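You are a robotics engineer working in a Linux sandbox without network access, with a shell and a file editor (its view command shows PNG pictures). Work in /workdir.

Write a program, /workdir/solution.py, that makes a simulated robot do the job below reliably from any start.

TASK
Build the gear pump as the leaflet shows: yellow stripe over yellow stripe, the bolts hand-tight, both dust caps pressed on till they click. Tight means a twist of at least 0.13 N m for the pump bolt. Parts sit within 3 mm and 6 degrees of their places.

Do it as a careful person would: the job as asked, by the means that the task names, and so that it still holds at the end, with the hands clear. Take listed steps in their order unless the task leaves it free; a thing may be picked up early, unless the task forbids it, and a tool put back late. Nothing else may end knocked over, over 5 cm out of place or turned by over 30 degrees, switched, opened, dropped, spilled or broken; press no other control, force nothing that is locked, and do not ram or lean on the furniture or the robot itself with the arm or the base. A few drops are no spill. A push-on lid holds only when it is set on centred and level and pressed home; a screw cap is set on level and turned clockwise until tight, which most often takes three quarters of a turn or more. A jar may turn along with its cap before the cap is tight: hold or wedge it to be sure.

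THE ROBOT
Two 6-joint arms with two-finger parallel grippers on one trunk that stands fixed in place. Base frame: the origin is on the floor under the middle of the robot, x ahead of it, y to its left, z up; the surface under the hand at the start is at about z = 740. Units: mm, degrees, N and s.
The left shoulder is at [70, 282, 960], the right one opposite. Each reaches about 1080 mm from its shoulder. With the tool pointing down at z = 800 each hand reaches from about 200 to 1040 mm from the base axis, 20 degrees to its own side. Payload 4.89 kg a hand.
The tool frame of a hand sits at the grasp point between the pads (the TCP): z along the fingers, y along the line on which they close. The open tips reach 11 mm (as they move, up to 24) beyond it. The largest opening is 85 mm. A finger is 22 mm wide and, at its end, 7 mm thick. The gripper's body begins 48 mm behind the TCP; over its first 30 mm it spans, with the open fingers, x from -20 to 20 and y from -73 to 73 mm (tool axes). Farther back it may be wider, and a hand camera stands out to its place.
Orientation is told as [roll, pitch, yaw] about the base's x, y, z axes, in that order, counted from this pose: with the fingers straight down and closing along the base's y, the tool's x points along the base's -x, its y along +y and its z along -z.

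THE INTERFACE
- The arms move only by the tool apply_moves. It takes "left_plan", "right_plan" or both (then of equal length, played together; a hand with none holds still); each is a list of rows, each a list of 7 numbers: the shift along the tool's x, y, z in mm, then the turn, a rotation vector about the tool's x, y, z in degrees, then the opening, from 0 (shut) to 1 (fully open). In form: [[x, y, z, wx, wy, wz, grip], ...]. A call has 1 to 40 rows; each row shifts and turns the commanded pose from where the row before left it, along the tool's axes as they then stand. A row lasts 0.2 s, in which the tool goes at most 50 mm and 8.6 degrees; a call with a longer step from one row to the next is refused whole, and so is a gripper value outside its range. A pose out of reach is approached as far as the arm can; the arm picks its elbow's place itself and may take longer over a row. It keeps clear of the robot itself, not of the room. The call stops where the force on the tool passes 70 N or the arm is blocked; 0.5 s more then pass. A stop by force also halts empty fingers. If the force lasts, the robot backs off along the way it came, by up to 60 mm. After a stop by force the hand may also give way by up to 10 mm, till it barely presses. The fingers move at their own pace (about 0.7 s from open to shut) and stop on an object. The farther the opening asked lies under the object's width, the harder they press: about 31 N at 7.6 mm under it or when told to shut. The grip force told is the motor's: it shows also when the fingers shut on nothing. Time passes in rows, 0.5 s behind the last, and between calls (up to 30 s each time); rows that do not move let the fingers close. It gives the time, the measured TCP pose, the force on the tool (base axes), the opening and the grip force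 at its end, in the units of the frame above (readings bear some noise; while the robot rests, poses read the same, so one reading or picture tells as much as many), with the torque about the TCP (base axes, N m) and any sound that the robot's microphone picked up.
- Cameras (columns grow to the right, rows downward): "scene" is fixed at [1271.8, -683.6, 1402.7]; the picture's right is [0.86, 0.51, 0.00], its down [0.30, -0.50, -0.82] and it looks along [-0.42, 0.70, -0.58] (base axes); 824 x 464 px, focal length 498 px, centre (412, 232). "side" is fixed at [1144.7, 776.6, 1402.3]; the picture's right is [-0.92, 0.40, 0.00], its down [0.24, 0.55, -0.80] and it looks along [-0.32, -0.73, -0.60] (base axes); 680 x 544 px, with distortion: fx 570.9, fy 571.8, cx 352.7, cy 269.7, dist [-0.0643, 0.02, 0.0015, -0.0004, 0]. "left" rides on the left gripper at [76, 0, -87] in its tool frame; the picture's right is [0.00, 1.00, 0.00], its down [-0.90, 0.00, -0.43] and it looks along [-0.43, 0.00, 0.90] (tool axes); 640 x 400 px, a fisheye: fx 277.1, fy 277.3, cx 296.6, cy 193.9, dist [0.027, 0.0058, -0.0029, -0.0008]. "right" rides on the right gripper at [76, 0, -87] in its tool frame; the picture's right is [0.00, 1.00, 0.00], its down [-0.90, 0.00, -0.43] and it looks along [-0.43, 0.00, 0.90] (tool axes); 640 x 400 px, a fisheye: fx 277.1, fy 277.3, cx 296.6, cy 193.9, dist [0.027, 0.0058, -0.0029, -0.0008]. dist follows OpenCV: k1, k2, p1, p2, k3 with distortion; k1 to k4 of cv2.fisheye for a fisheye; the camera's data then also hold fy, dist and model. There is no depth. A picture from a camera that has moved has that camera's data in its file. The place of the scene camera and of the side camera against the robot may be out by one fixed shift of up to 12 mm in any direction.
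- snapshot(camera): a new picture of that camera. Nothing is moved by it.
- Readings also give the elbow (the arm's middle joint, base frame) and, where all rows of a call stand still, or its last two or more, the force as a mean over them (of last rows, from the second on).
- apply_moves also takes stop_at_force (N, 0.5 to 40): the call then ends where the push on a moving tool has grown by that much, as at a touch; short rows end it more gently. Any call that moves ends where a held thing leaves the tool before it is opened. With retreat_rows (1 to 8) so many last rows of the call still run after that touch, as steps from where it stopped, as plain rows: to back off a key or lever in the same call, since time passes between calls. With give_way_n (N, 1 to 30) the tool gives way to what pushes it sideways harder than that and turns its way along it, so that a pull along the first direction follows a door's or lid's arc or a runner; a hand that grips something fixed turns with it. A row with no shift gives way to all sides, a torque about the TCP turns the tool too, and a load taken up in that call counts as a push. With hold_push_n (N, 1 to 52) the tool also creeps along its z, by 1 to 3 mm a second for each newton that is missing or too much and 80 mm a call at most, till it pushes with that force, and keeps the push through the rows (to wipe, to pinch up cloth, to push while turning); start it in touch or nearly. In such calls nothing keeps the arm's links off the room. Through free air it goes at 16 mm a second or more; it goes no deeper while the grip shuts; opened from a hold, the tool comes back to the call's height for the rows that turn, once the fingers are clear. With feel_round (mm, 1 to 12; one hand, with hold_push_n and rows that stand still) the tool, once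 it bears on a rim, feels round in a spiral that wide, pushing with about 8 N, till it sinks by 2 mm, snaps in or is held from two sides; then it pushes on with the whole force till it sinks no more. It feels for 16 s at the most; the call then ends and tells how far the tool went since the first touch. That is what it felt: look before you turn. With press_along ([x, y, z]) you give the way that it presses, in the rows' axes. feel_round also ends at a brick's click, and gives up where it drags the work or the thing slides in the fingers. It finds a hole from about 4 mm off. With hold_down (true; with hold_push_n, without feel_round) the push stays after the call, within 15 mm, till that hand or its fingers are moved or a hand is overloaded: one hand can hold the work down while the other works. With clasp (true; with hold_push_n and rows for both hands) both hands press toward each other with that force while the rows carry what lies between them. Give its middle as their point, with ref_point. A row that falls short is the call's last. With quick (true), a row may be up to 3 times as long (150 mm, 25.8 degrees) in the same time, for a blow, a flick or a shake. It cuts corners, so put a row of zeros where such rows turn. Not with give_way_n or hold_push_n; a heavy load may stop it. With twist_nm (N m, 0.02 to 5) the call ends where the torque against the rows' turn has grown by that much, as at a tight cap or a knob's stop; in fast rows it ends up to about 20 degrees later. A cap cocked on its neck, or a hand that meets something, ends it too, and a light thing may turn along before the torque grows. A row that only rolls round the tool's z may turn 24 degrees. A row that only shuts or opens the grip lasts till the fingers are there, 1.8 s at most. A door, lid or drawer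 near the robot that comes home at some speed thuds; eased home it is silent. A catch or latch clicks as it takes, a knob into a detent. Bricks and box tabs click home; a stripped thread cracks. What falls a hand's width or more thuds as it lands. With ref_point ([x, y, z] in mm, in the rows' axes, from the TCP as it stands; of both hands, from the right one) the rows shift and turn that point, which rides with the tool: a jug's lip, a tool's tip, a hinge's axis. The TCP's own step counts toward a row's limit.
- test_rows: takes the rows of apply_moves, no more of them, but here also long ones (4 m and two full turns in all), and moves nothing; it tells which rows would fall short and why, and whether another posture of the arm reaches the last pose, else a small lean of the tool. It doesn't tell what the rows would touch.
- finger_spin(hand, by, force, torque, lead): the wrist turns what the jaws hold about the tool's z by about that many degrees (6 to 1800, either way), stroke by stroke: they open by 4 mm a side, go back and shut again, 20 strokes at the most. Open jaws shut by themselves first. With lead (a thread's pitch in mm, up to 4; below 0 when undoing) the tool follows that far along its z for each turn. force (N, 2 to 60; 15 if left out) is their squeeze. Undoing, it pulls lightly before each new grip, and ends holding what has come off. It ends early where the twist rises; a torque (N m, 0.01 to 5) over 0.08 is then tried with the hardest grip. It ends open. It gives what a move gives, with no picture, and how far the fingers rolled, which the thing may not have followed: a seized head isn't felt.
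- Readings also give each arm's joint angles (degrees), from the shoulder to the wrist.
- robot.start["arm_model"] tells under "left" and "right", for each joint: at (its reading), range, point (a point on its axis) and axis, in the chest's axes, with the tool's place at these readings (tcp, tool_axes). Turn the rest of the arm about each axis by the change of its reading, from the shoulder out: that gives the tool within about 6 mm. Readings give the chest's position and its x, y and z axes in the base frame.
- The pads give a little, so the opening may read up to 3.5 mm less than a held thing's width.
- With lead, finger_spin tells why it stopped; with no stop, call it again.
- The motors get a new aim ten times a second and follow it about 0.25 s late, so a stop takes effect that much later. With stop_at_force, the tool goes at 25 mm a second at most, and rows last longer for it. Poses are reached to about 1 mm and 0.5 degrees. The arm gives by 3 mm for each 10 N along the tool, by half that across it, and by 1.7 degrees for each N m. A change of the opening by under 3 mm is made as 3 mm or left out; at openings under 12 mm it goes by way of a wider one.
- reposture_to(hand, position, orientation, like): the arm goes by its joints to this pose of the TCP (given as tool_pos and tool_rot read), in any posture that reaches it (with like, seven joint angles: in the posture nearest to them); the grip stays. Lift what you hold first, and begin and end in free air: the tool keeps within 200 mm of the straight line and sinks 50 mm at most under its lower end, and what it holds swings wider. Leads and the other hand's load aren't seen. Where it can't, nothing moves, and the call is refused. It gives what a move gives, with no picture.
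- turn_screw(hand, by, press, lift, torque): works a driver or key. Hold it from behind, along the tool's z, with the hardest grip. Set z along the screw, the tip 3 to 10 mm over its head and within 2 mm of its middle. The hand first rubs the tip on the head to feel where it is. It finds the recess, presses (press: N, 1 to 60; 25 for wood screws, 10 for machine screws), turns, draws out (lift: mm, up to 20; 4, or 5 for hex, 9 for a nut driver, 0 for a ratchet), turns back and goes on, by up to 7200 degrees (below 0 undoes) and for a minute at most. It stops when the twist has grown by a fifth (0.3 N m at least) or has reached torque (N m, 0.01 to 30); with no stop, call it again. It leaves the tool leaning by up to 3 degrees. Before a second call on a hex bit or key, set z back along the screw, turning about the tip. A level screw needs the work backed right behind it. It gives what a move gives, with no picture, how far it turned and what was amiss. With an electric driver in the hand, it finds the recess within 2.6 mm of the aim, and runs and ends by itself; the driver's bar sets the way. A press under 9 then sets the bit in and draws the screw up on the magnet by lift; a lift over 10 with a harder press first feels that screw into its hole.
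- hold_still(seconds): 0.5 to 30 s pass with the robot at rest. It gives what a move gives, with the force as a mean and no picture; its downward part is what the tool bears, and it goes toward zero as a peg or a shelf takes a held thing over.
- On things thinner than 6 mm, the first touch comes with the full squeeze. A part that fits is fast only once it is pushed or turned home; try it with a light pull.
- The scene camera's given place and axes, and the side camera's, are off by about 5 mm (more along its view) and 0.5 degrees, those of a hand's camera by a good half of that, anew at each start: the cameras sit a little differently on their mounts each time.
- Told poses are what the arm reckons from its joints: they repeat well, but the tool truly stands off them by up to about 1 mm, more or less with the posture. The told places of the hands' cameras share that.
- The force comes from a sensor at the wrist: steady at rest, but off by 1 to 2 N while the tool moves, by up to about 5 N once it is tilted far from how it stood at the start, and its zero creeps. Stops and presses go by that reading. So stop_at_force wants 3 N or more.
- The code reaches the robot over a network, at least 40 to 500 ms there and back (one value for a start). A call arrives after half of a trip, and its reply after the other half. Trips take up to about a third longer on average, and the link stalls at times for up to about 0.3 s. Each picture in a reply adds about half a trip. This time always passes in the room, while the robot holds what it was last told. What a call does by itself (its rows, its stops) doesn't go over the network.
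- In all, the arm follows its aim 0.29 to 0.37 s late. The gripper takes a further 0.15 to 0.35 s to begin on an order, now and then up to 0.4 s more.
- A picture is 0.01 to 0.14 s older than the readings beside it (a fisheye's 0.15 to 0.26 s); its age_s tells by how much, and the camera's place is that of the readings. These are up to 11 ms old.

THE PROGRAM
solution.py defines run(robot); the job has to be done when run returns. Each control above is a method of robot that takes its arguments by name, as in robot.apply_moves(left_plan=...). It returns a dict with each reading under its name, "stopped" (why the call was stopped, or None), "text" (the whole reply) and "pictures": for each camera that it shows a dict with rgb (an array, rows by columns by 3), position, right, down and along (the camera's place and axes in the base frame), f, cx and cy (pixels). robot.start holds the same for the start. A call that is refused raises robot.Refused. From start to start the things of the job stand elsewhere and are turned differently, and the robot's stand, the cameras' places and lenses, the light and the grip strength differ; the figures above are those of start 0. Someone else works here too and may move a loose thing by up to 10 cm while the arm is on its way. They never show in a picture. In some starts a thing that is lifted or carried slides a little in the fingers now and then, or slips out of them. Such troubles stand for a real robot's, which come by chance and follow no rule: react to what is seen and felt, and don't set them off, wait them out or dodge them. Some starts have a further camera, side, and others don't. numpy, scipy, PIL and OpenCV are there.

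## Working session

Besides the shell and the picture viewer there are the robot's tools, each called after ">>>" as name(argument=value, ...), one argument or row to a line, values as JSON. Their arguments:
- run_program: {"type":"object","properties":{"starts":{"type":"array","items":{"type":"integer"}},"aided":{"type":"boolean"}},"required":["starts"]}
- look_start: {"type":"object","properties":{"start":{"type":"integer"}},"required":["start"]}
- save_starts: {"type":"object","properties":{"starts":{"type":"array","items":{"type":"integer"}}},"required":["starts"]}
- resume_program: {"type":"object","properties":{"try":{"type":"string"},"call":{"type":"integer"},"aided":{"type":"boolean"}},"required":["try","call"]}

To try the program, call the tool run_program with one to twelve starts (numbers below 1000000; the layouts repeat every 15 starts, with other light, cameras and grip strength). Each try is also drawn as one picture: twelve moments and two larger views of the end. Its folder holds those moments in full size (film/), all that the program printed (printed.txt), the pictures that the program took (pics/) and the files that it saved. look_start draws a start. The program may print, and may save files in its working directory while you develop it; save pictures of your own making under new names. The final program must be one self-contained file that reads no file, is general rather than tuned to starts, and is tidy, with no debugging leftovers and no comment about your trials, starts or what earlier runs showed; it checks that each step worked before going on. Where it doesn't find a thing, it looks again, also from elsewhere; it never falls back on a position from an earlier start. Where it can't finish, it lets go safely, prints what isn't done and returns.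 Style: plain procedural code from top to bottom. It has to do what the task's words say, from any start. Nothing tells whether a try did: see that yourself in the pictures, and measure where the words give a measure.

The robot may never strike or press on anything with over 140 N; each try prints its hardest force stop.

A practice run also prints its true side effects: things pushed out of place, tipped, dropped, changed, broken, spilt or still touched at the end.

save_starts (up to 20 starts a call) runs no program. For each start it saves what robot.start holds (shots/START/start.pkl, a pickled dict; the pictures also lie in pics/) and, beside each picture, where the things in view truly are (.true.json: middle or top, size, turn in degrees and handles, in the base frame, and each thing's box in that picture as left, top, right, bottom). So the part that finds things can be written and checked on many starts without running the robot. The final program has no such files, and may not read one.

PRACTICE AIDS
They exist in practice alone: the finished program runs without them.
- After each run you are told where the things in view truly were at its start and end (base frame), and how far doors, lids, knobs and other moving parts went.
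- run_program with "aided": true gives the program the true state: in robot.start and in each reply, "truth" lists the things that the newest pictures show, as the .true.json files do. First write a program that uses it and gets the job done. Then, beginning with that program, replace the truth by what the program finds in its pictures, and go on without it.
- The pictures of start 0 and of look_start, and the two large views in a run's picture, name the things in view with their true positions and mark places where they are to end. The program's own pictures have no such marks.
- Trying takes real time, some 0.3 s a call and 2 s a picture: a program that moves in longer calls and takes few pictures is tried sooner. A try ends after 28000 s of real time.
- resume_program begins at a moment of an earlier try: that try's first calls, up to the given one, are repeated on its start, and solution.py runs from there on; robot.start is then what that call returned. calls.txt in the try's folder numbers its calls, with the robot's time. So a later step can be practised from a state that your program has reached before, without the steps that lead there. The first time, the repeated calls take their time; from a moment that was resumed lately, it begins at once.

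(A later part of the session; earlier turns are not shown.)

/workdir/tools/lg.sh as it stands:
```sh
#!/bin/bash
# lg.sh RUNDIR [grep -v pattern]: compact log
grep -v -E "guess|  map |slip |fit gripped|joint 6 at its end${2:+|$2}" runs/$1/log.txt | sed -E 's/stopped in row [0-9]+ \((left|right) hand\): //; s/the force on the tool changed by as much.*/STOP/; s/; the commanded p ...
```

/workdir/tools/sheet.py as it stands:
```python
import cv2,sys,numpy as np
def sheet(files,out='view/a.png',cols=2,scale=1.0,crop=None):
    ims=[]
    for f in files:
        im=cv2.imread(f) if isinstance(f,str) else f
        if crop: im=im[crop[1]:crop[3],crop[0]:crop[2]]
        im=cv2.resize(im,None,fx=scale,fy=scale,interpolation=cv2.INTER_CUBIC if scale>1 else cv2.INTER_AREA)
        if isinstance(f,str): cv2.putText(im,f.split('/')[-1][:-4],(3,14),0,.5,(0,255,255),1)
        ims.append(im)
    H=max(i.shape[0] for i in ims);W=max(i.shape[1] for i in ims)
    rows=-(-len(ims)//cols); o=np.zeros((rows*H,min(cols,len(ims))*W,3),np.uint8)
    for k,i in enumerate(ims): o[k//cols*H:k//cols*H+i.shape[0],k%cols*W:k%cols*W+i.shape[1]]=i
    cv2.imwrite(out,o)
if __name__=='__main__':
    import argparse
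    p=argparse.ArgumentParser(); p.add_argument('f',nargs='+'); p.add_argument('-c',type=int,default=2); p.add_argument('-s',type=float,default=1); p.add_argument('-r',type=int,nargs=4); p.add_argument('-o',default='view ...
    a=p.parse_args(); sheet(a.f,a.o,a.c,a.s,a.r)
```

```bash
cd /workdir && cat src/50_grips.py
```

```text
# ---------------------------------------------------------------- grips

STAND_OFF = 55.0
LEAFLET_LEEWAY = 32.0
# How a plate is turned upright, a quarter at a time.
NEXT_WAY = {"upside down": "on end", "on edge": "on end", "on end": "upright", "upright": "upright"}


def tips_at(place, tilt, low, width, lead=None):
    """The tool pose whose tilted fingertips reach down to low over a place, their middle lead ahead of it."""
    lead = np.clip(tilt / 5, -11, 11) if lead is None else lead
    middle = (lead * np.cos(np.radians(tilt)), 0, low + 11 * abs(np.sin(np.radians(tilt))))
    return place @ shifted(pointing(0, tilt), middle) @ frame((0, 0, -tip_reach(width)))


def make_grip(place, tilt, low, width, spare, cost=0.0, final=True, lead=None):
    """A grip in the part's frame; final says that it is fit for putting the part into the pump."""
    return {"tool": tips_at(place, tilt, low, width, lead), "width": width, "open": width + spare, "release": width + spare,
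            "final": final, "cost": cost + 0.5 * (tilt / 45) ** 2 + 1.5 * (spare < 8)}


def both_ways(*tilts):
    return sorted({sign * tilt for tilt in tilts for sign in (1, -1)})


def clear_of(kind, grips):
    """The grips whose open fingers keep clear of the part itself."""
    part = [make_thing(kind, np.eye(4))]
    return [grip for grip in grips if distance_to(part, carry(grip["tool"], hand_balls(grip["open"])[:, :3])).min() > 1.2]


def plate_grips(kind):
    """Across the plate; and, only to fetch it from afar, by the housing's end wall or by a port of the cover."""
    width, low = HOLDS[kind]
    grips = [make_grip(flat(x, 0, 0, yaw), tilt, low + higher, width, spare, (x / 20) ** 2 + higher, abs(x) < 20 and not higher)
             for spare, higher in ((9, 0), (5, 0), (8, 2.5)) for yaw in (0, 180) for x in (0, -13, 13, -30, 30)
             for tilt in both_ways(0, 10, 20, 28, 36, 45, 55)]
    if kind == "housing":
        grips += [make_grip(flat(x, 0, 0, yaw), tilt, 13, 22.3, 9, 3.0, False)
                  for x in (-42.8, 42.8) for yaw in (90, 270) for tilt in both_ways(30, 36, 42, 47, 52)]
    return grips + clear_of(kind, [make_grip(flat(*port["middle"][:2], 0, yaw), tilt, 29.5, 2 * port["corner"], 9, 2.0, False)
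                                   for port in PIECES[kind][2:] for yaw in range(0, 360, 15) for tilt in both_ways(20, 33, 44, 54)])


def turning_grips(kind, way):
    """Across a plate that is not right side up. Those that lean far serve for a quarter turn: on to its end, and from there upright."""
    rest, body = resting(kind, way), PIECES[kind][0]
    size = 2 * abs(rest[:3, :3]) @ body["half"]
    top, grips = carry(rest, body["middle"])[2] + size[2] / 2, []
    stations = {"on end": [0], "on edge": (-30, 30), "upside down": (-25, 0, 25)}[way]
    for x, yaw, tilt, spare in itertools.product(stations, (0, 180), both_ways(0, 18, 36, 41, 46, 51, 56), (9, 6)):
        place, low = inverse(rest) @ flat(x, 0, 0, yaw), top - min(size[2] - 4, 30)
        grips.append(make_grip(place, tilt, low, size[1], spare, (x / 30) ** 2 + 2 * (abs(tilt) < 30), False, np.sign(tilt) * min(size[0] / 12, 6)))
    return clear_of(kind, grips)


@functools.cache
def skew_grips(kind):
    """Askew on a long lying part, which the shutting fingers swing round."""
    bench, grips = inverse(resting(kind, "lying")), []
    for station, skew, yaw, tilt in itertools.product((8, -12), both_ways(20, 38, 56), (0, 180), both_ways(20, 33, 43, 52)):
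        grip = make_grip(bench @ flat(station, 0, 0, yaw + skew), tilt, 1.5, PIECES[kind][0]["corner"] * 2, 6 + 0.6 * abs(skew), 4.0, False)
        grips.append(dict(grip, swing=bench @ turned(resting(kind, "lying"), skew * UP, (station, 0, 0))))
    return clear_of(kind, grips)


def fetching_grips(kind):
    """Only to fetch a stout lying part from an awkward place: by its two ends or, high or low and rolled round it, by its thickest piece."""
    bench, height = inverse(resting(kind, "lying")), height_of(kind)
    thick = max(PIECES[kind], key=lambda piece: piece["half"][0])
    radius, tilts, grips = thick["half"][0], both_ways(0, 12, 22, 30, 38, 46, 55), []
    place, lows = bench @ flat(thick["middle"][2] - height / 2, 0, 0), sorted({max(radius - 7, 1.5), min(radius - 2, 7.5)})
    for tilt, low, spare, turn in itertools.product(tilts, lows, (9, 6), (flat(0, 0, 0), flat(0, 0, 0, 180))):
        grips += [make_grip(bench @ turn @ flat(0, 0, 0, 90), tilt, low, height, spare, 3.0, False)] if height < 78 else []
        grips += [make_grip(frame(turn=(0, 0, roll)) @ place @ turn, tilt, low, 2 * radius, spare, 2.0 + abs(roll) / 10, False) for roll in (0, -15, 15)]
    return grips


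def lying_grips(kind):
    """Leaning along a lying part, near its top. A bolt may also be taken lower on its shank, or rolled round it."""
    bench, height, grips = inverse(resting(kind, "lying")), height_of(kind), []
    radius = max(piece["half"][0] for piece in PIECES[kind])
    for lean, (yaw, sign) in itertools.product((-55, -45, -30, -15, 0, 15, 30, 38, 45, 52, 60), ((0, -1), (180, 1))):
        cost = ((lean - 50) / 40) ** 2 if lean > 0 else 1.0
        if kind != "bolt":
            station = height / 2 - {"dowel": 13, "idler gear": 7, "drive gear": 7}.get(kind, 4)
            if lean >= 0 or "gear" not in kind:
                grips.append(make_grip(bench @ flat(station, 0, 0, yaw), sign * lean, max(radius - 7, 1.5), HOLDS[kind][0], 14, cost))
            continue
        station = np.interp(lean, (30, 45, 60), (10, 5.5, -5.5))
        for back, roll, spare in itertools.product((0, 10, 22), (0, -13, 13), (12, 7)):
            low = 1.5 + (12 + spare / 2) * abs(np.sin(np.radians(roll)))
            if back < 15 or not roll:
                place = frame(turn=(0, 0, roll)) @ bench @ flat(station - back, 0, 0, yaw)
                grip = make_grip(place, sign * lean, low, 10, spare, cost + back / 10 + abs(roll) / 10, lean >= 0 and not roll and back < 15)
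                grips.append(dict(grip, release=28))
    return grips if kind in ("bolt", "dowel") else grips + fetching_grips(kind)


@functools.cache
def grips_for(kind, way):
    if kind in PLATES:
        return plate_grips(kind) if way == "upright" else turning_grips(kind, way)
    if way == "lying":
        return lying_grips(kind)
    width, low = HOLDS[kind]
    bench = inverse(resting(kind, way))
    if way == "upside down":
        leads = {tilt: np.sign(tilt) * min((width / 2 - 1.5) / np.cos(np.radians(tilt)) - 11, abs(tilt) / 5) for tilt in both_ways(0, 20, 35, 40, 45, 50, 55)}
        return [make_grip(bench, tilt, 1.5, width, spare, 0.0, False, lead) for tilt, lead in leads.items() for spare in (12, 7)]
    return ([make_grip(bench, tilt, low, width, spare) for spare in (12, 7) for tilt in both_ways(0, 10, 20, 28, 36, 44, 52, 60)]
            + [make_grip(bench, tilt, low + 1, width, 12, 3.0, False, 3) for tilt in (38, 43, 47, 51, 55)])


def same_poses(kind, way, pose):
    """All poses that put the part in the same place. The cover's stripe is told only when it is upright."""
    if kind in PLATES:
        return pose[None] if (kind, way) == ("cover", "upright") else np.array([pose, pose @ flat(0, 0, 0, 180)])
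    if way != "lying":
        return np.array([pose @ flat(0, 0, 0, yaw) for yaw in np.arange(0, 360, 7.5)])
    return np.array([pose, pose @ frame(height_of(kind) * UP, (180, 0, 0))]) if kind in ("bushing", "dowel") else pose[None]


def tool_costs(hand, tools, widths, things, clearings):
    """The strain of an array of tool poses, with one width for each column, and of the poses by which they are left."""
    costs = np.full(tools.shape[:2], np.inf)
    for width in set(widths):
        which = np.equal(widths, width)
        poses = tools[:, which].reshape(-1, 4, 4)
        cost = strain(hand, poses, width, things)
        for clearing in clearings:
            able = np.isfinite(cost)
            cost[able] += 0.3 * strain(hand, clearing(poses[able]), width, things)
        costs[:, which] = cost.reshape(len(tools), -1)
    return costs


def bench_costs(hand, poses, grips, things):
    """For each pose of a loose part and each grip, the cost of picking it up or setting it down so."""
    tools = poses[:, None] @ np.array([grip["tool"] for grip in grips])
    clearings = [lambda tool: tool @ frame((0, 0, -STAND_OFF)), lambda tool: tool @ frame((0, 0, -20)), lambda tool: raised(tool, 8)]
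    return (tool_costs(hand, tools, [grip["open"] for grip in grips], things, clearings)
            + np.minimum(0.2 * slant_of(tools, (0, 0, 20)) ** 2, 2) + [grip["cost"] for grip in grips])


def release_lift(step, grip):
    """How far over its seat a part is let go, so that the fingertips stay clear of what is built."""
    deck = max(top_of(thing) for thing in named("base", *PLATES) if thing["fitted"] or thing["kind"] == "base")
    lift = deck + 2 - carry(grip["tool"], finger_balls(grip["width"])[0][:, :3])[:, 2].min() - BENCH - step[1][2]
    return lift if lift > 3 else 0.0


def seat_pose(hand, step):
    """Where a part belongs, as this hand reckons. What goes on the cover follows the cover's play."""
    return world["pump"][hand] @ (world["cover shift"] if step[2] > 120 else np.eye(4)) @ frame(step[1])


def pump_costs(hand, step, grips, things):
    """For each grip the best pose of the part in the pump, and the cost of putting it there."""
    seats, rise = same_poses(step[0], "upright", seat_pose(hand, step)), step[2] - step[1][2]
    lifts = np.array([release_lift(step, grip) for grip in grips])
    apt = (lifts < rise - 5) & [grip["final"] for grip in grips]
    costs = np.full((len(seats), len(grips)), np.inf)
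    if apt.any():
        tools = seats[:, None] @ np.array([grip["tool"] for grip in grips])[apt]
        widths = np.array([grip["release"] for grip in grips])[apt]
        costs[:, apt] = tool_costs(hand, shifted(tools, lifts[apt, None] * UP), widths, things, [lambda tool: raised(tool, 15)])
        costs[:, apt] += 0.3 * tool_costs(hand, raised(tools, rise + 12), widths, things, [])
    return seats[costs.argmin(0)], costs.min(0)


# ---------------------------------------------------------------- planning a move

def pick_options(thing, spared=(), added=(), grips=None):
    """The ways to pick a part up, the best first."""
    grips = grips or grips_for(thing["kind"], thing["way"])
    poses, options = same_poses(thing["kind"], thing["way"], thing["pose"]), []
    tools = poses[:, None] @ np.array([grip["tool"] for grip in grips])
    for hand in SIDE:
        costs = bench_costs(hand, poses, grips, obstacles(hand, thing, *spared) + list(added))
        costs += failures_like(tools) + 0.2 * (hand != world["busy"])
        options += [{"hand": hand, "grip": grip, "from": poses[best], "tool": poses[best] @ grip["tool"], "cost": cost}
                    for grip, best, cost in zip(grips, costs.argmin(0), costs.min(0)) if np.isfinite(cost)]
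    return sorted(options, key=lambda option: option["cost"])


def least_cost(options):
    return min([np.inf] + [option["cost"] for option in options])


def finished_pump():
    return make_thing("pump", world["pump"]["left"], [slab(None, 108, 58, 42, 139)])


def free_spots(thing, count):
    """Places on the mat with room for this part, spread over the reach of both hands."""
    places = np.array([(x, y, BENCH + 8) for x in range(620, 921, 25) for y in range(-450, 451, 25)], float)
    room = distance_to(others(thing), places, 150.0) - length(thing["corners"] - thing["middle"]).max()
    places, room = places[room > min(15, room.max() - 10)], room[room > min(15, room.max() - 10)]
    chosen = [np.argmax(room)]
    while len(chosen) < min(count, len(places)):
        chosen.append(np.argmax(length(places[:, None] - places[chosen]).min(1) + 1.5 * np.minimum(room, 50)))
    return places[chosen, :2]


def direct_plans(thing, step, options):
    """The options that lead straight into the pump."""
    plans = []
    for hand in SIDE:
        own = [option for option in options if option["hand"] == hand]
        if own:
            seats, costs = pump_costs(hand, step, [option["grip"] for option in own], obstacles(hand, thing))
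            plans += [dict(option, move=fit, step=step, to=seat, cost=option["cost"] + cost) for option, seat, cost in zip(own, seats, costs)]
    return [plan for plan in plans if np.isfinite(plan["cost"])]


def sets_down(grip, poses):
    """Whether a part so held can rest in one of these poses, with the tool from above and the fingers clear of the bench."""
    tools = poses @ grip["tool"]
    heights = tools[:, 2, :3] @ finger_balls(grip["open"])[0][:, :3].T + tools[:, 2, 3:]
    return ((tools[:, 2, 2] < -0.5) & (heights.min(1) > BENCH + 0.4)).any()


def resting_plans(thing, options, way):
    """The options that lead to a rest of this way on the bench, from which a good grip leads on into the pump."""
    kind, step = thing["kind"], next(step for step in world["steps"] if step[0] == thing["kind"])
    yaws = range(0, 360, 30) if kind in PLATES or way == "lying" else [0]
    rests = [flat(x, y, BENCH, yaw) @ resting(kind, way) for x, y in free_spots(thing, 12) for yaw in yaws]
    poses = np.concatenate([same_poses(kind, way, rest)[::2 if len(yaws) == 1 else 1] for rest in rests])
    if way == "lying" != thing["way"]:
        poses = np.array([pose @ flat(0, 0, 0, roll) for pose in poses for roll in (0, 180)])
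    grips, onward, plans = grips_for(kind, way), np.full(len(rests), 30.0), []
    for hand in SIDE:
        lasts = pump_costs(hand, step, grips, obstacles(hand, thing))[1]
        if kind in PLATES and way != "upright":
            further = same_poses(kind, "on end", raised(resting(kind, NEXT_WAY[way]), BENCH))
            lasts = np.array([(7 if way == "on end" else 14) + 6 * (not sets_down(grip, further)) for grip in grips])
        best = np.argsort(lasts + [grip["cost"] for grip in grips])[:8]
        costs = bench_costs(hand, poses, [grips[index] for index in best], obstacles(hand, thing) + [finished_pump()])
        onward = np.minimum(onward, (costs + lasts[best]).reshape(len(rests), -1).min(1))
    for hand in SIDE:
        own = [option for option in options if option["hand"] == hand and sets_down(option["grip"], poses[:2])][:8]
        if own:
            costs = bench_costs(hand, poses, [dict(option["grip"], cost=0) for option in own], obstacles(hand, thing))
            costs += np.repeat(onward, len(poses) // len(rests))[:, None] + 5 * (kind in CAPS and way == "lying")
            plans += [dict(option, move=fetch, to=poses[best], rest=rests[best * len(rests) // len(poses)], way=way, cost=option["cost"] + cost + 1.5)
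                      for option, best, cost in zip(own, costs.argmin(0), costs.min(0))]
    return [plan for plan in plans if np.isfinite(plan["cost"])]


def bench_plans(thing, options):
    """Ways to set a part down in a handier place, resting as it does or turned a quarter toward upright."""
    kind, way = thing["kind"], thing["way"]
    if kind in PLATES:
        ways = {way, NEXT_WAY[way]}
    elif kind in ("bolt", "dowel"):
        ways = {"lying"}
    else:
        ways = {way} if "gear" in kind else {way, "lying" if way == "upside down" else "upright"}
    return [plan for way in sorted(ways) for plan in resting_plans(thing, options, way)]


def swing_plans(thing):
    """Ways to swing a long lying part round by a pinch askew."""
    if thing["way"] != "lying" or thing["kind"] not in ("bolt", "dowel"):
        return []
    plans = {}
    for option in pick_options(thing, grips=skew_grips(thing["kind"])):
        pose = option["from"] @ option["grip"]["swing"]
        if pose.round().tobytes() not in plans:
            onward = least_cost(pick_options(dict(thing, pose=pose), [thing]))
            plans[pose.round().tobytes()] = dict(option, move=swing, to=pose, cost=option["cost"] + onward)
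    return list(plans.values())


def handy_starts(tools, spared):
    """For each hand the handiest of these poses of its shut fingers, with their costs."""
    starts = []
    for hand in SIDE if len(tools) else []:
        costs = bench_costs(hand, tools, [{"tool": np.eye(4), "open": 0, "cost": 0}], obstacles(hand, *spared))[:, 0] + 3 * failures_like(tools)
        best = np.argsort(costs)[:min(60, np.isfinite(costs).sum())]
        starts += [(hand, tools[best], costs[best])] if len(best) else []
    return starts


def shove_plans(thing, move, starts, way, run_up, extra):
    """Ways to shove a part over the bench in one direction, from these starts, to where a grip comes easier."""
    skin, shares, plans = carry(thing["pose"], skin_of(thing["kind"])) + 3 * UP, np.linspace(0.1, 1, 8)[:, None], []
    for reach in (30, 60, 110) if starts else []:
        room = distance_to(others(thing), skin + shares[:, None] * reach * way).min(1)
        choices = []
        for hand, tools, costs in starts:
            along = [strain(hand, shifted(tools, shift), 0, obstacles(hand, thing)) for shift in shares * (run_up + reach) * way]
            costs = costs + np.max(along, 0)
            choices.append({"move": move, "hand": hand, "tool": tools[costs.argmin()], "shift": (run_up + reach) * way,
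                            "to": shifted(thing["pose"], reach * way), "cost": extra + 0.3 * costs.min()})
        plan = min(choices, key=lambda choice: choice["cost"])
        if np.isinf(plan["cost"]) or room.min() < min(8, distance_to(others(thing), skin).min() - 1):
            break
        moved = dict(thing, pose=plan["to"])
        onward = min(least_cost(pick_options(moved, [thing])), length(middle_of(moved) - shoulder_of(plan["hand"])) / 20 + 200 / (room[-1] + 10))
        plans.append(dict(plan, cost=plan["cost"] + onward))
    return plans


def drag_plans(thing):
    """Ways to draw a plate by its rim, or a lying part lengthwise, under the shut fingertips."""
    if thing["kind"] in PLATES and thing["way"] == "upright":
        rim, outward = rim_of(thing["pieces"][0], 20)
        points, ways, extra = carry(thing["pose"], rim - 10 * outward + thing["pieces"][0]["half"][2] * UP), ring(1, 12), 3
    elif thing["way"] == "lying":
        axis = carry(thing["pose"], np.linspace(6, height_of(thing["kind"]) - 5, 6)[:, None] * UP)
        points, ways, extra = axis - distance_to([thing], axis)[:, None] * UP, unit(thing["pose"][:3, 2] * [[1, 1, 0], [-1, -1, 0]]), 10
    else:
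        return []
    tools = np.array([tips_at(flat(x, y, 0, yaw), tilt, z, 0, 11) for x, y, z in points
                      for yaw in range(-180, 180, 10) for tilt in (15, 25, 33, 39, 44, 49, 54)])
    balls = hand_balls(0)[:, :3] @ tools[:, :3, :3].swapaxes(1, 2) + tools[:, None, :3, 3]
    starts = handy_starts(tools[distance_to([thing], balls).min(1) > -1.5], [thing])
    return [plan for way in ways for plan in shove_plans(thing, drag, starts, way, 0, extra)]


def sweep_plans(thing):
    """Ways to push a part ahead of the shut fingertips, which start behind it and keep low."""
    skin, tips, plans = carry(thing["pose"], skin_of(thing["kind"])), [], []
    for yaw, tilt, spin in itertools.product(range(0, 360, 15), (8, 25, 40, 52), range(0, 360, 90)):
        tool = pointing(yaw, tilt) @ flat(0, 0, 0, spin)
        points = carry(tool, hand_balls(0)[:, :3])
        lowest = np.r_[points[points[:, 2] < points[:, 2].min() + 3, :2].mean(0), points[:, 2].min()]
        tips += [shifted(tool, low * UP - lowest) for low in thing["floor"] + np.array([2, FOOT_PLATE + 1.5]) if low < skin[:, 2].max() - 4]
    for way in carry(world["pump"]["left"], ring(1, 12)) - world["pump"]["left"][:3, 3]:
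        across, middle = np.cross(UP, way), skin.mean(0) * (1, 1, 0)
        run_up = 17 - ((skin - middle) @ way).min()
        tools = np.concatenate([shifted(np.array(tips), middle - run_up * way + share * np.ptp(skin @ across) * across) for share in (-0.25, 0, 0.25)])
        onward = [strain(hand, shifted(tools, 40 * way), 0, obstacles(hand, thing)) for hand in SIDE]
        plans += shove_plans(thing, sweep, handy_starts(tools[np.isfinite(onward).any(0)], []), way, 10, 8)
    return plans


def slide_plan(offset):
    """How to slide the leaflet and its foot along their length, to this offset from their own place."""
    stand, plans = named("leaflet foot", "leaflet"), []
    pose = stand[1]["pose"]
    reach = offset - (pose[:3, 3] - stand[1]["home"]) @ pose[:3, 0]
    side, shift = np.sign(reach), reach * pose[:3, 0]
    stages = {share: [dict(part, pose=shifted(part["pose"], share * shift)) for part in stand] for share in (0, 0.5, 1)}
    swept = np.vstack([carry(stages[share][0]["pose"], skin_of("leaflet foot")) for share in (0.5, 1)])
    blocked = abs(reach) < 10 or distance_to(named("clutter", "base", "low rack", "tall rack", "plate stand"), swept).min() < 0
    extra = np.inf if blocked else 4 + 6 * (distance_to(loose(*COUNTS), swept).min() < 3)
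    tools = np.array([shifted(pointing(yaw_of(pose) + yaw, side * sign * tilt), carry(pose, (-side * 210, 0, 0)))
                      @ frame((11 * side * sign, 0, -tip_reach(0))) for yaw, sign in ((0, 1), (180, -1)) for tilt in (15, 25, 35, 45, 55)])
    for hand in SIDE:
        costs = sum(strain(hand, shifted(tools, share * shift - 15 * unit(shift)), 0, obstacles(hand, *stand) + stage)
                    for share, stage in stages.items())
        plans.append({"move": slide_leaflet, "hand": hand, "tool": tools[costs.argmin()], "shift": shift, "stand": stages[1],
                      "cost": extra + 0.2 * costs.min()})
    return min(plans, key=lambda plan: plan["cost"])


def slide_plans(thing):
    """Ways to slide the leaflet aside so that an elbow gets past it; beyond its leeway only where it can be slid back."""
    stand, things = named("leaflet foot", "leaflet"), world["things"]
    plans = {offset: slide_plan(offset) for offset in both_ways(LEAFLET_LEEWAY, 70, 110, 150) if stand}
    for offset, plan in plans.items():
        world["things"] = others(*named("leaflet foot", "leaflet")) + plan["stand"]
        if abs(offset) > LEAFLET_LEEWAY:
            plan["cost"] += slide_plan(0)["cost"] + abs(offset) / 50
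        if np.isfinite(plan["cost"]):
            onward = least_cost(pick_options(thing))
            plan["cost"] += min(onward, least_cost(drag_plans(thing)) + 4) if onward > 12 else onward
    world["things"] = things
    return list(plans.values())


def loose(*kinds):
    return [thing for thing in named(*kinds) if not thing["fitted"]]


def plan_move(thing, step):
    """The part to move next and how, so that this one gets into the pump or, with no step, to a handier place."""
    options = pick_options(thing)
    if least_cost(options) > 9:
        for other in sorted(loose(*COUNTS), key=lambda other: length(middle_of(other) - middle_of(thing)))[1:5]:
            if least_cost(pick_options(thing, [other])) < min(least_cost(options) - 3, 20):
                plans = bench_plans(other, pick_options(other))
                if plans:
                    return other, min(plans, key=lambda plan: plan["cost"])
        plans = []
        for more_plans in (swing_plans, drag_plans, slide_plans, sweep_plans) if not thing["sunk"] else []:
            plans += more_plans(thing) if least_cost(plans + options) > 11 or more_plans != sweep_plans else []
        if least_cost(plans) < least_cost(options):
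            return thing, min(plans, key=lambda plan: plan["cost"])
    plans = direct_plans(thing, step, options) if step and (thing["kind"] not in CAPS or thing["way"] == "upright") else []
    if least_cost(plans) > least_cost(options) + 4:
        plans += bench_plans(thing, options)
    return thing, min(plans, key=lambda plan: plan["cost"], default=None)


def gets_out_of_reach(thing):
    """Whether a part will be hard to get at once the pump stands, and had better be fetched now."""
    spared = loose(*COUNTS)
    later = least_cost(pick_options(thing, spared, [finished_pump()]))
    return later > 9 or later > max(5, least_cost(pick_options(thing, spared)) + 2)
```

```bash
cd /workdir && W=150 tools/lg.sh 046_start142 "close in|in hand|gripped|calibr|stripe" | head -70; cat tools/dev.py | head -60
```

```text
 49 83 leaflet [(array([538., -122.]), np.float32(0.48), np.float64(0.54)), (array([501., -8.]), np.float32(0.17), np.float64(0.15)), (array([516., -2
 104 184 leaflet [(array([540., -122.]), np.float32(0.5), np.float64(0.64)), (array([507., -8.]), np.float32(0.17), np.float64(0.13)), (array([516., -
 105 202 STEP -1 bushing cpu 31
 105 202 STEP 0 bushing cpu 40
 105 202 plan bushing [691.1 -161.17 750.] upright fetch left tilt 20 cost 32.0 upright [620. 450. 740.]
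 134 268 found bushing upright 740.0 [745.86 -126.03 750.] axis [-0. 0. 1.] merit 0.55 share 0.84 False true [746. -126. 750.]
 134 268 TROUBLE the fingers missed the bushing @ place_part>move_part>fetch>pick
 135 271 plan bushing [745.86 -126.03 750.] upright fetch left tilt 10 cost 32.2 upright [620. 150. 740.]
 149 303 felt left -0.4 force [1.4 -0.1 1.5] moment [0.01 0.13 0.01] off [0.3 0.1] STOP
 151 307 plan bushing [620. 150. 750.] upright fetch left tilt 10 cost 31.7 upright [620. 150. 740.]
 165 337 felt left -0.2 force [0.2 -1. 0.3] moment [0.13 -0.01 -0.03] off [0.21 0.1] STOP
 167 341 plan bushing [620. 150. 750.] upright fetch left tilt 10 cost 31.7 upright [620. 150. 740.]
 181 370 felt left 0.0 force [0. -0.4 0.4] moment [0.08 -0.05 -0.02] off [0.26 0.3] STOP
 183 374 plan bushing [620. 150. 750.] upright fetch left tilt 10 cost 31.7 upright [620. 150. 740.]
 197 403 felt left -0.2 force [0.4 -0.5 1.4] moment [0.07 0.04 0.] off [0.88 0.] STOP
 199 407 plan bushing [620. 150. 750.] upright fetch left tilt 10 cost 31.7 upright [620. 150. 740.]
 213 436 felt left -0.2 force [-0.8 -0.4 0.7] moment [0.01 -0.07 0.] off [0.96 0.2] STOP
 215 440 plan bushing [620. 150. 750.] upright fetch left tilt 10 cost 31.7 upright [620. 150. 740.]
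 229 469 felt left 0.2 force [0.5 0.2 1.7] moment [-0.06 0.05 0.01] off [-0.06 0.1] STOP
 231 474 plan bushing [620. 150. 750.] upright fetch left tilt 10 cost 31.7 upright [620. 150. 740.]
 243 497 !! apply_moves stopped: the held thing left the tool1.1, 150.2, 786.0]
 243 499 TROUBLE the arm was stopped on its way @ place_part>move_part>fetch>set_down>travel
 263 540 found bushing lying 740.0 [598.04 150.76 750.] axis [1. 0.03 -0.] merit 0.44 share 0.67 False true [598. 151. 750.] tilt 90
 263 540 plan bushing [598.04 150.76 750.] lying fetch left tilt 38 cost 32.1 lying [615. 458.66 750.]
 270 559 plan bushing [597.16 151.11 750.] lying fetch right tilt 15 cost 32.8 lying [611.34 -430. 750.]
 278 584 plan bushing [597.99 149.77 750.] lying fetch left tilt 38 cost 32.3 lying [615. 458.66 750.]
 293 623 felt left 0.0 force [-0.1 0.4 0.8] moment [0.08 0.04 0.06] off [0.16 -0.13] STOP
 295 628 plan bushing [752.38 -165.03 750.] upright fetch right tilt 10 cost 32.0 upright [720. -150. 740.]
 310 665 felt left 0.2 force [-0.5 0.3 0.2] moment [0.05 0.08 -0.01] off [0.64 -0.14] STOP
 312 669 plan bushing [720. -150. 750.] upright fetch right tilt 10 cost 31.7 upright [720. -150. 740.]
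 326 697 felt left -0.2 force [-0.4 0. 0.5] moment [0.02 0.09 -0.01] off [-0.62 0.02] STOP
 328 701 plan bushing [720. -150. 750.] upright fetch right tilt 10 cost 31.7 upright [720. -150. 740.]
 342 729 felt left 0.0 force [0.4 -0.4 0.7] moment [0.06 0.14 0.] off [0.46 -0.06] STOP
 344 733 plan bushing [720. -150. 750.] upright fetch right tilt 10 cost 31.7 upright [720. -150. 740.]
 358 760 felt left 0.0 force [0.2 -0.9 1.4] moment [0.15 0.13 -0.03] off [0.28 -0.08] STOP
 360 764 plan bushing [720. -150. 750.] upright fetch right tilt 10 cost 31.7 upright [720. -150. 740.]
 374 791 felt left -0.0 force [0.4 -0.3 1.4] moment [-0.03 0.09 0.] off [-0.25 0.45] STOP
 376 796 plan bushing [720. -150. 750.] upright fetch right tilt 10 cost 31.7 upright [720. -150. 740.]
 390 823 felt left -0.1 force [0.3 -0.1 1.4] moment [0.07 0.12 0.] off [-0.24 0.14] STOP
 392 828 plan bushing [720. -150. 750.] upright fetch right tilt 10 cost 31.7 upright [720. -150. 740.]
 406 856 felt left -0.4 force [0.1 0.2 0.5] moment [0.13 0.14 -0.01] off [-0.03 -0.07] STOP
 408 860 plan bushing [720. -150. 750.] upright fetch right tilt 10 cost 31.7 upright [720. -150. 740.]
 422 888 felt left 0.4 force [-0.5 0.6 1.5] moment [-0.06 0.08 0.] off [0.14 -0.24] STOP
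 424 892 plan bushing [720. -150. 750.] upright fetch right tilt 10 cost 31.7 upright [720. -150. 740.]
 438 921 felt left -0.2 force [-0.2 0.3 0.6] moment [-0.02 0.16 0.01] off [-0.1 0.6] STOP
 440 925 plan bushing [720. -150. 750.] upright fetch right tilt 10 cost 31.7 upright [720. -150. 740.]
 454 953 felt left -0.0 force [0. 0. 0.7] moment [0.03 0.14 -0.01] off [-0.17 0.47] STOP
 456 958 plan bushing [720. -150. 750.] upright fetch right tilt 10 cost 31.7 upright [720. -150. 740.]
 470 985 felt left -0.2 force [0.3 -0.3 0.] moment [0.06 0.15 -0.01] off [-0.25 0.25] STOP
 472 990 plan bushing [720. -150. 750.] upright fetch right tilt 10 cost 31.7 upright [720. -150. 740.]
 486 1017 felt left -0.3 force [0.6 0.1 0.6] moment [0.06 0.23 0.01] off [-0.15 0.25] STOP
 488 1021 plan bushing [720. -150. 750.] upright fetch right tilt 10 cost 31.7 upright [720. -150. 740.]
 502 1049 felt left 0.1 force [0.1 0.2 1.] moment [-0.02 0.17 0.01] off [0.22 0.38] STOP
 504 1053 plan bushing [720. -150. 750.] upright fetch right tilt 10 cost 31.7 upright [720. -150. 740.]
 518 1081 felt left -0.2 force [-0.6 -0.6 1.] moment [0.05 0.19 -0.01] off [0.59 0.41] STOP
 520 1085 plan bushing [720. -150. 750.] upright fetch right tilt 10 cost 31.7 upright [720. -150. 740.]
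 534 1114 felt left 0.1 force [0.3 0.2 1.] moment [-0.02 0.12 0.01] off [0.06 -0.06] STOP
 536 1118 plan bushing [720. -150. 750.] upright fetch right tilt 10 cost 31.7 upright [720. -150. 740.]
 550 1145 felt left 0.0 force [0. 0. 0.9] moment [0.11 0.18 0.] off [0.01 0.09] STOP
 552 1149 plan bushing [720. -150. 750.] upright fetch right tilt 10 cost 31.7 upright [720. -150. 740.]
 566 1178 felt left -0.0 force [0. 0.2 1.3] moment [0.02 0.13 -0.02] off [0.26 -0.26] STOP
 568 1182 TROUBLE too many attempts at the bushing @ build>do_step>do_step
 569 1186 END 17 left; pics 127 cpu 288
"""offline access to the program's parts"""
import glob, json, os, sys, pickle, time
import numpy as np, cv2
np.set_printoptions(precision=2,suppress=True,linewidth=150)
sys.path.insert(0,'/workdir/tools')
from sheet import sheet
for f in sorted(glob.glob('/workdir/src/[0-9]*.py')): exec(compile(open(f).read(),f,'exec'))
world.update(mount={'left':np.eye(4),'right':np.eye(4)},things=[],held=None,busy=None,sounds='',pump={});world['ruled out']=[];world['failed']=[]
def log(*a): print(*a)
def keep_view(*a): pass
NOM=np.eye(4); NOM[:3]=np.array([[0,1,0],[-.9030,0,-.4297],[-.4297,0,.9030],[76.2,0,-86.9]]).T
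def loadview(path,width=85):
    c=json.load(open(path.replace('.png','.json'))); c['rgb']=cv2.imread(path)[:,:,::-1].copy()
    T=np.eye(4); T[:3]=np.array([c[k] for k in ('right','down','along','position')]).T
    v=make_view('left' if 'left' in path else 'right',c,T@np.linalg.inv(NOM),width); v['raw']=c['rgb']; v['path']=path
    return v
def overlay(view,items,scale=5,size=None,px=200):
    uv=np.vstack([project(view,carry(p,o[:,:3])) for p,o in items]); c=(uv.min(0)+uv.max(0))/2
    h=size or int((uv.max(0)-uv.min(0)).max()/2+8); scale=scale if size else px/h
    M=np.array([[scale,0,-(c[0]-h)*scale],[0,scale,-(c[1]-h)*scale]])
    im=cv2.warpAffine(np.ascontiguousarray(view['raw'][:,:,::-1]),M,(int(2*h*scale),int(2*h*scale)),flags=cv2.INTER_CUBIC)
    for q in uv@M[:,:2].T+M[:,2]: cv2.circle(im,(int(round(q[0])),int(round(q[1]))),1,(255,0,255),-1)
    return im
NAMES={'bronze bushing':'bushing','dowel pin':'dowel','gear housing':'housing','pump cover':'cover','blue dust cap':'blue cap','red dust cap':'red cap','pump bolt':'bolt'}
def truths(s):
    return [dict(t,name=NAMES.get(t['name'],t['name'])) for t in json.load(open(f'/workdir/shots/{s%15}/pics/000_scene.true.json'))['things']]
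def upgrade():
    for t in world["things"]:
        if t["kind"] == "base":
            t["pieces"] = PIECES["base"]
        if "floor" in t and "on" not in t:
            t.update(make_rest(t["way"], t["floor"], named("tall rack")[0] if t["floor"] > BENCH + 20 and not t["fitted"] else None))
    if not named("rail"):
        world["things"] += [make_thing("rail", flat(x, 0, BENCH), [slab(None, 70, 1800, 0, 88)]) for x in world["bench"][:, 0] + (-45, 45)]
```

```bash
cd /workdir && grep "  map\|calibrated\|stripe" runs/046_start142/log.txt | cut -c1-150; cat src/15_arm.py | sed -n 60,177p
```

```text
  73    129 calibrated right [ 0.26 -0.81 -0.05] [-0.14 -0.15  0.15] [860.03 -99.82 738.87] 89.89488493426364 0.9731359649122807
  98    173 calibrated left [-0.82  1.57 -3.16] [-0.4   0.09 -0.07] [860.19 -99.82 741.21] 89.92941907344265 0.9717784877529286
  98    173 stripe 0.0004276964048166111 -0.15285715742700648
 104    184   map leaflet foot [ 530.94 -122.04  743.  ] 91 0.00
 104    184   map leaflet [ 539.94 -121.92  877.  ] 91 0.00
 104    184   map base [860.19 -99.82 772.21] 90 0.56
 104    184   map low rack [770.31 105.06 762.5 ] 90 0.65
 104    184   map tall rack [ 750.07 -314.77  770.  ] 90 0.66
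 104    184   map wear plate [ 838.5  -389.27  753.  ] 86 0.70
 104    184   map housing [981.42   1.29 751.  ] 139 0.68
 104    184   map cover [903.58 192.82 761.  ] -59 0.41
 104    184   map plate stand [ 838.5  -389.27  744.25] 86 0.00
 104    184   map clutter [ 505.  -689.   864.5] 0 0.00
 104    184   map clutter [494.  460.  864.5] 0 0.00
 104    184   map rail [401.   0. 784.] 0 0.00
 104    184   map rail [1283.    0.  784.] 0 0.00
 104    184   map idler gear [ 750.57 -330.77  813.  ] 0 0.47
 104    184   map dowel [ 749.07 -240.77  799.  ] 0 0.34
 104    184   map dowel [ 750.57 -281.27  799.  ] 0 0.31
 104    184   map red cap [688.69 149.78 749.  ] 0 0.58
 104    184   map blue cap [925.22 100.01 749.  ] 0 0.53
 104    184   map bushing [ 658.77 -214.98  750.  ] 0 0.38
 104    184   map bushing [ 752.38 -165.03  750.  ] 0 0.37
 104    184   map bushing [ 691.1  -161.17  750.  ] 0 0.37
 104    184   map bushing [ 862.68 -233.76  750.  ] 0 0.33
 104    184   map bolt [782.79 -60.8  747.78] -125 0.58
 104    184   map bolt [688.54 -66.52 747.78] 169 0.56
 104    184   map bolt [ 938.22 -268.09  747.78] 108 0.55
 104    184   map bolt [853.37  23.06 747.78] 169 0.53
 104    184   map drive gear [ 916.23 -183.77  790.  ] 0 0.41


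def tip_reach(width):
    """How far the fingertips stand beyond the TCP at this opening."""
    return float(np.interp(width, (0, 10, 21, 34, 47, 59, 72, 85), (24, 24.4, 24.1, 23.1, 21.6, 19.4, 15.9, 10.7)))


def finger_balls(width):
    """The finger on the +y side as balls in the tool's frame: the pad, and the links behind it."""
    y, z = width / 2, tip_reach(width)
    crank = np.interp(width, (0, 58, 85), (56, 62, 62)), np.interp(width, (0, 85), (-64, -88))
    pad = [(x, y + out, z - back, 0) for x in np.linspace(-11, 11, 5)
           for out, back in ((0, 0), (7, 0), (0, 9), (14, 7), (0, 18), (15, 18), (0, 28), (17, 28), (0, 37))]
    links = [ball for x in (-1, 1) for ball in (
        (7 * x, y + 17, z - 40, 6.5), (9 * x, y + 25.5, z - 51, 7), (14 * x, y + 7.5, z - 44.5, 6),
        (9 * x, (y + 25.5 + crank[0]) / 2, (z - 51 + crank[1]) / 2, 8), (9 * x, *crank, 9))]
    return np.array(pad, float), np.array(links)


def hand_balls(width):
    finger = np.vstack(finger_balls(width))
    body = [(x, y, -60, 12) for x in (-8, 8) for y in (-25, 0, 25)]
    body += [(0, 0, -105, 42), (-41, 0, -100, 26), (48, 0, -108, 20), (72, 0, -96, 24), (90, 0, -96, 24)]
    return np.vstack([finger, finger * (1, -1, 1, 1), body])


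def within_ranges(joints):
    return ((joints > JOINT_RANGES[:, 0]) & (joints < JOINT_RANGES[:, 1])).all(-1)


def room_at(hand, joints, balls, things):
    """The least distance of the arm and these tool balls to the bench and to each thing, for each row of joint angles."""
    poses, arm = links_of(hand, joints)
    centres = np.concatenate([arm[..., :3], balls[:, :3] @ poses[:, :3, :3].swapaxes(1, 2) + poses[:, None, :3, 3]], 1)
    radii = np.concatenate([arm[0, :, 3], balls[:, 3]])
    low, high = centres - radii[:, None], centres + radii[:, None]
    room = np.full((1 + len(things), len(joints)), 40.0)
    room[0] = low[..., 2].min(1) - BENCH
    for row, thing in zip(room[1:], things):
        corners = carry(thing["pose"], thing["corners"])
        near = low[..., 2] < corners[:, 2].max() + 40
        near[near] = ((low[near] < corners.max(0) + 40) & (high[near] > corners.min(0) - 40)).all(1)
        which, ball = np.nonzero(near)
        np.minimum.at(row, which, distance_to([thing], centres[near], 110.0) - radii[ball])
    return room


def strain(hand, poses, width, things):
    """How awkward each tool pose is, by its nearness to things and to the joints' ends; infinite where it cannot be."""
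    joints = joints_for(hand, poses)
    cost, able = np.full(len(poses), np.inf), within_ranges(joints)
    if able.any():
        joints = joints[able]
        room = room_at(hand, joints, hand_balls(width), things)
        nearness = (6 / (np.maximum(room[1:], 0) + 1) ** 1.3 * (room[1:] < 25)).sum(0)
        awkward = nearness + (14 / joints[:, 2]) ** 2 + 0.3 * (joints[:, 5] / 172) ** 4
        cost[able] = np.where(room.min(0) > 0.4, awkward, np.inf)
    return cost


def chain(stops):
    """Joint angles in small steps through these stops."""
    pace = np.array([0.7, 0.7, 1.0, 2.0, 2.0, 4.0])
    legs = [np.linspace(a, b, 2 + int((abs(b - a) / pace).sum()))[1:] for a, b in zip(stops, stops[1:])]
    return np.vstack([stops[0]] + legs)


def high_detours(first, last):
    """Joint angles by which the arm may pass over things, the plainest way first."""
    lift, fold = np.array([0, -1, 0, -1, 0, 0]), np.array([0, -0.8, 1, 0.2, 0, 0])
    lifts = sorted(itertools.product((0, 3, 6, 10, 15, 22), repeat=2), key=sum)
    detours = [[first + a * lift, last + b * lift] for a, b in lifts]
    chance = np.random.default_rng(0)
    for _ in range(120):
        a, b, c = chance.uniform(0, (12, 12, 30))
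        halfway = first + chance.uniform() * (last - first) + c * lift + chance.normal(0, 20) * fold
        halfway += chance.normal(0, (12, 0, 0, 10, 10, 30))
        detours.append([first + a * lift + chance.uniform(0, 12) * fold, halfway, last + b * lift + chance.uniform(0, 12) * fold])
    return detours


def low_detours(hand, first, last, balls, things):
    """Joint angles by which the hand keeps close over the bench, so that its load cannot fall far; the lowest way first."""
    ends = links_of(hand, np.array([first, last]))[0]
    share = np.linspace(0, 1, 8 + int(sum(gap(*ends)) / 20))[:, None]
    line = links_of(hand, first + share * (last - first))[0]
    own = (line[:, 2, :3] @ balls[:, :3].T + line[:, 2, 3:] - balls[:, 3]).min(1) - BENCH
    aside, heights, detours = unit(np.cross(UP, (ends[1] - ends[0])[:3, 3])), np.arange(12, 200, 12.0), []
    for bulge in (0, 40, -40, 80, -80, 140, -140):
        way = shifted(line, bulge * np.sin(np.pi * share) * aside - own[:, None] * UP)
        joints = joints_for(hand, np.array([raised(way, height) for height in heights]))
        free = within_ranges(joints)
        free[free] = room_at(hand, joints[free], balls, things).min(0) > 11 if free.any() else []
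        floor = np.where(free.any(0), heights[free.argmax(0)], own)
        floor[[0, -1]] = own[[0, -1]]
        floor = (ndimage.maximum_filter1d(floor, 3) - 30 * (len(share) - 1) * abs(share - share.T)).max(1)
        way = shifted(way, floor[:, None] * UP)
        detours.append((length(np.diff(way[:, :3, 3], axis=0)) @ floor[1:], joints_for(hand, way[1:-1])))
    return [detour for _, detour in sorted(detours, key=lambda pair: pair[0]) if np.isfinite(detour).all()]


def find_route(hand, start, goal, balls, things, loaded):
    """Tool poses from start to goal that keep clear of everything, or None."""
    first, last = ends = joints_for(hand, np.array([start, goal]))
    if not np.isfinite(ends).all():
        return None
    end_room = room_at(hand, ends, balls, things).min(0)
    choices = [(7, detour) for detour in low_detours(hand, first, last, balls, things)] if loaded else []
    for wanted, detour in choices + list(itertools.product((22, 8), high_detours(first, last))):
        joints = chain([first, *detour, last])
        if ((joints < np.minimum(JOINT_RANGES[:, 0], ends.min(0))) | (joints > np.maximum(JOINT_RANGES[:, 1], ends.max(0)))).any():
            continue
        poses = links_of(hand, joints)[0]
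        gone = np.r_[0, np.cumsum(length(np.diff(poses[:, :3, 3], axis=0)))]
        need = np.minimum(*(room - 1.5 + 0.25 * np.maximum(way - 50, 0) for room, way in zip(end_room, (gone, gone[-1] - gone))))
        if (room_at(hand, joints, balls, things).min(0) > np.minimum(need, wanted)).all():
            return poses
    return None
```

```bash
cd /workdir && sed -n 1,130p src/40_survey.py
```

```text
# ---------------------------------------------------------------- mapping the bench

def named(*kinds):
    return [thing for thing in world["things"] if thing["kind"] in kinds]


def fitted_part(step):
    return next((thing for thing in world["things"] if thing["fitted"] == step), None)


def survey():
    """Views of the whole bench from high above it, from other places each time."""
    inward, world["surveys"] = 20 * (world["surveys"] % 3), world["surveys"] + 1
    tour = [(560, 500, 1060, 0, 0), (420, 435, 1060, 0, 0), (660, 140, 1060, 0, 0), (800, 140, 1040, 0, 0), (830, 420, 1040, 0, 0),
            (850, 400, 1030, 12, 90), (900, 380, 1000, 25, 160), (870, 150, 1000, 25, 170)]
    views = []
    for (hand, side), (x, y, z, lean, yaw) in itertools.product(SIDE.items(), tour):
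        travel(hand, frame((x - inward, side * (y - inward), z + inward / 2), (0, -lean, 0)) @ pointing(-side * yaw, 0))
        views.append(look(hand))
    return views


def stands_over(thing, point, piece=0, margin=0.0):
    """Whether a point lies over one of a level thing's pieces."""
    local, piece = carry(inverse(thing["pose"]), point), thing["pieces"][piece]
    return (abs(local - piece["middle"])[:2] < piece["half"][:2] + margin).all()


def make_rest(way="upright", floor=BENCH, on=None):
    """A way to rest at some height: on the bench, on another thing, or sunk into a hole of that."""
    return {"way": way, "floor": floor, "on": on, "sunk": top_of(on) - floor if on else 0.0}


def candidate(kind, rest, pose, score):
    """A thing as it was matched; what lies on the bench may rest on the base's foot plate."""
    if rest["floor"] == BENCH and kind in COUNTS:
        ends = carry(pose, [(0, 0, 3), (0, 0, 0.85 * height_of(kind))])
        low, high = (FOOT_PLATE * any(stands_over(base, end, 1) for base in named("base")) for end in ends)
        pose = raised(turned(pose, np.degrees((high - low) / length(ends[1] - ends[0])) * np.cross(pose[:3, 2], UP), ends[0]), low)
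    return dict(make_thing(kind, pose), score=score, **rest)


def ruled_out(thing):
    return any((other["kind"], other["way"]) == (thing["kind"], thing["way"]) and length(middle_of(other) - middle_of(thing)) < 6
               for other in world["ruled out"])


def can_be(thing, neighbours):
    """Whether a thing could rest so: well on its support, not inside another, and not where the fingers found nothing."""
    axis = carry(thing["pose"], thing["middle"] + np.linspace(0.1, 0.45, 5)[:, None] * height_of(thing["kind"]) * UP)
    low, high = world["bench"]
    return (((axis[:, :2] > low + 30) & (axis[:, :2] < high - 30)).all() and distance_to(neighbours, axis).min() > 0
            and (not thing["on"] or stands_over(thing["on"], middle_of(thing), 0, -16 if thing["sunk"] else 2))
            and not any(stands_over(other, axis[0], 0, 30) for other in named("clutter"))
            and not any(stands_over(other, axis[0]) for other in named("leaflet foot")) and not ruled_out(thing))


def add_found(chart, kind, rest):
    """Adds the best matches to the map, till the kit's count is reached, and takes them out of the chart."""
    found = []
    for score, pose in matches(chart, kind, rest["way"], rest["floor"])[:60]:
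        thing = candidate(kind, rest, pose, score)
        if len(named(kind)) < COUNTS.get(kind, 1) and can_be(thing, world["things"]):
            world["things"].append(thing)
            found.append(thing)
    blank_out(chart, found)
    return found


def carve(views, places):
    """Steps of boxes, the lowest first, that enclose what stands on these places: it ends where a view shows the mat behind."""
    chart, pieces = make_chart(views, places.min(0) - 10, places.max(0) + 10, 2), []
    layers = [ndimage.binary_opening(layer(chart, "no mat", BENCH + z) > 0.6, iterations=2) for z in range(6, 250, 6)]
    tops = 6 * np.cumprod(layers, 0).sum(0)
    low, high = np.full(2, np.inf), np.full(2, -np.inf)
    for z in range(tops.max(), 0, -6):
        solid = chart["places"][tops >= z]
        if ((solid < low) | (solid > high)).any():
            low, high = np.minimum(low, solid.min(0)), np.maximum(high, solid.max(0))
            pieces.insert(0, slab(None, *(high - low), 0, z + 3, 1, (low + high) / 2))
    return pieces


def add_clutter(chart, views):
    """Whatever else covers a good patch of the mat is an obstacle, unless it may be a plate that is still missing."""
    seen = sum(weight for _, weight in laid_views(chart, BENCH + 2)) > 0.05
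    places = np.dstack([chart["places"], np.full(seen.shape, BENCH + 2)])
    low, high = world["bench"]
    unknown = seen & (layer(chart, "mat", BENCH + 2) < 0.35) & (distance_to(world["things"], places) > 20)
    unknown &= ((chart["places"] > low + 10) & (chart["places"] < high - 10)).all(-1)
    patches, count = ndimage.label(ndimage.binary_opening(unknown, np.ones((7, 7))))
    for index in range(1, count + 1):
        pieces = carve(views, chart["places"][patches == index])
        if pieces and (2 * pieces[-1]["half"][2] > 70 or len(named(*PLATES)) == len(PLATES)):
            world["things"].append(make_thing("clutter", flat(0, 0, BENCH), pieces))


def add_leaflet(chart, views):
    """The leaflet's foot hides the mat all over its size, and the leaflet faces the bench's middle."""
    grid, feet = [(x, y, 0) for x in range(-190, 191, 20) for y in range(-80, 81, 20)], []
    for score, pose in matches(chart, "leaflet foot", "upright", BENCH):
        hidden = layer(dict(chart, places=carry(pose, grid)[None, :, :2], layers={}), "no mat", BENCH + 6).mean()
        pose = pose @ flat(0, 0, 0, 180 * ((world["bench"].mean(0) - pose[:2, 3]) @ pose[:2, 1] > 0))
        feet.append(candidate("leaflet foot", make_rest(), pose, score * hidden ** 4))
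    feet = sorted((foot for foot in feet if can_be(foot, [])), key=lambda foot: -foot["score"])[:4]
    fits = [fit_resting(make_thing("leaflet", foot["pose"] @ frame(*LEAFLET_ON_FOOT)), views, [], 4, spans=(6, 4, 3, 2)) for foot in feet]
    if not fits:
        raise Trouble("the leaflet is not to be seen")
    log("leaflet", [(pose[:2, 3].round(), round(foot["score"], 2), round(share, 2)) for foot, (pose, share) in zip(feet, fits)])  # DEV
    pose = fits[np.argmax([foot["score"] * share for foot, (_, share) in zip(feet, fits)])][0]
    world["things"] += [make_thing("leaflet foot", pose @ inverse(frame(*LEAFLET_ON_FOOT))), dict(make_thing("leaflet", pose), home=pose[:3, 3])]


def map_large_things(views):
    """Begins the map anew with the bench and room for a rail along its edges, the leaflet, the base, the racks, the plates and the clutter."""
    coarse = make_chart(views, (320, -820), (1380, 820), 6)
    patches = ndimage.label(ndimage.binary_opening(layer(coarse, "mat", BENCH + 2) > 0.4, iterations=2))[0]
    mat = coarse["places"][patches == 1 + np.argmax(np.bincount(patches.ravel(), minlength=2)[1:])]
    if len(mat) < 1000:
        raise Trouble("the bench is not to be seen")
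    world["bench"], world["things"] = np.percentile(mat, (0.5, 99.5), axis=0), []
    add_leaflet(coarse, views)
    chart = make_chart(views, *world["bench"], 2.5)
    blank_out(chart, world["things"])
    for kind in ("base", "low rack", "tall rack", *PLATES):
        for thing in add_found(chart, kind, make_rest(floor=BENCH + SHELVES.get(kind, 0))):
            thing["pose"] = fit_resting(thing, views, others(thing), 5)[0]
    for plate in named("wear plate"):
```

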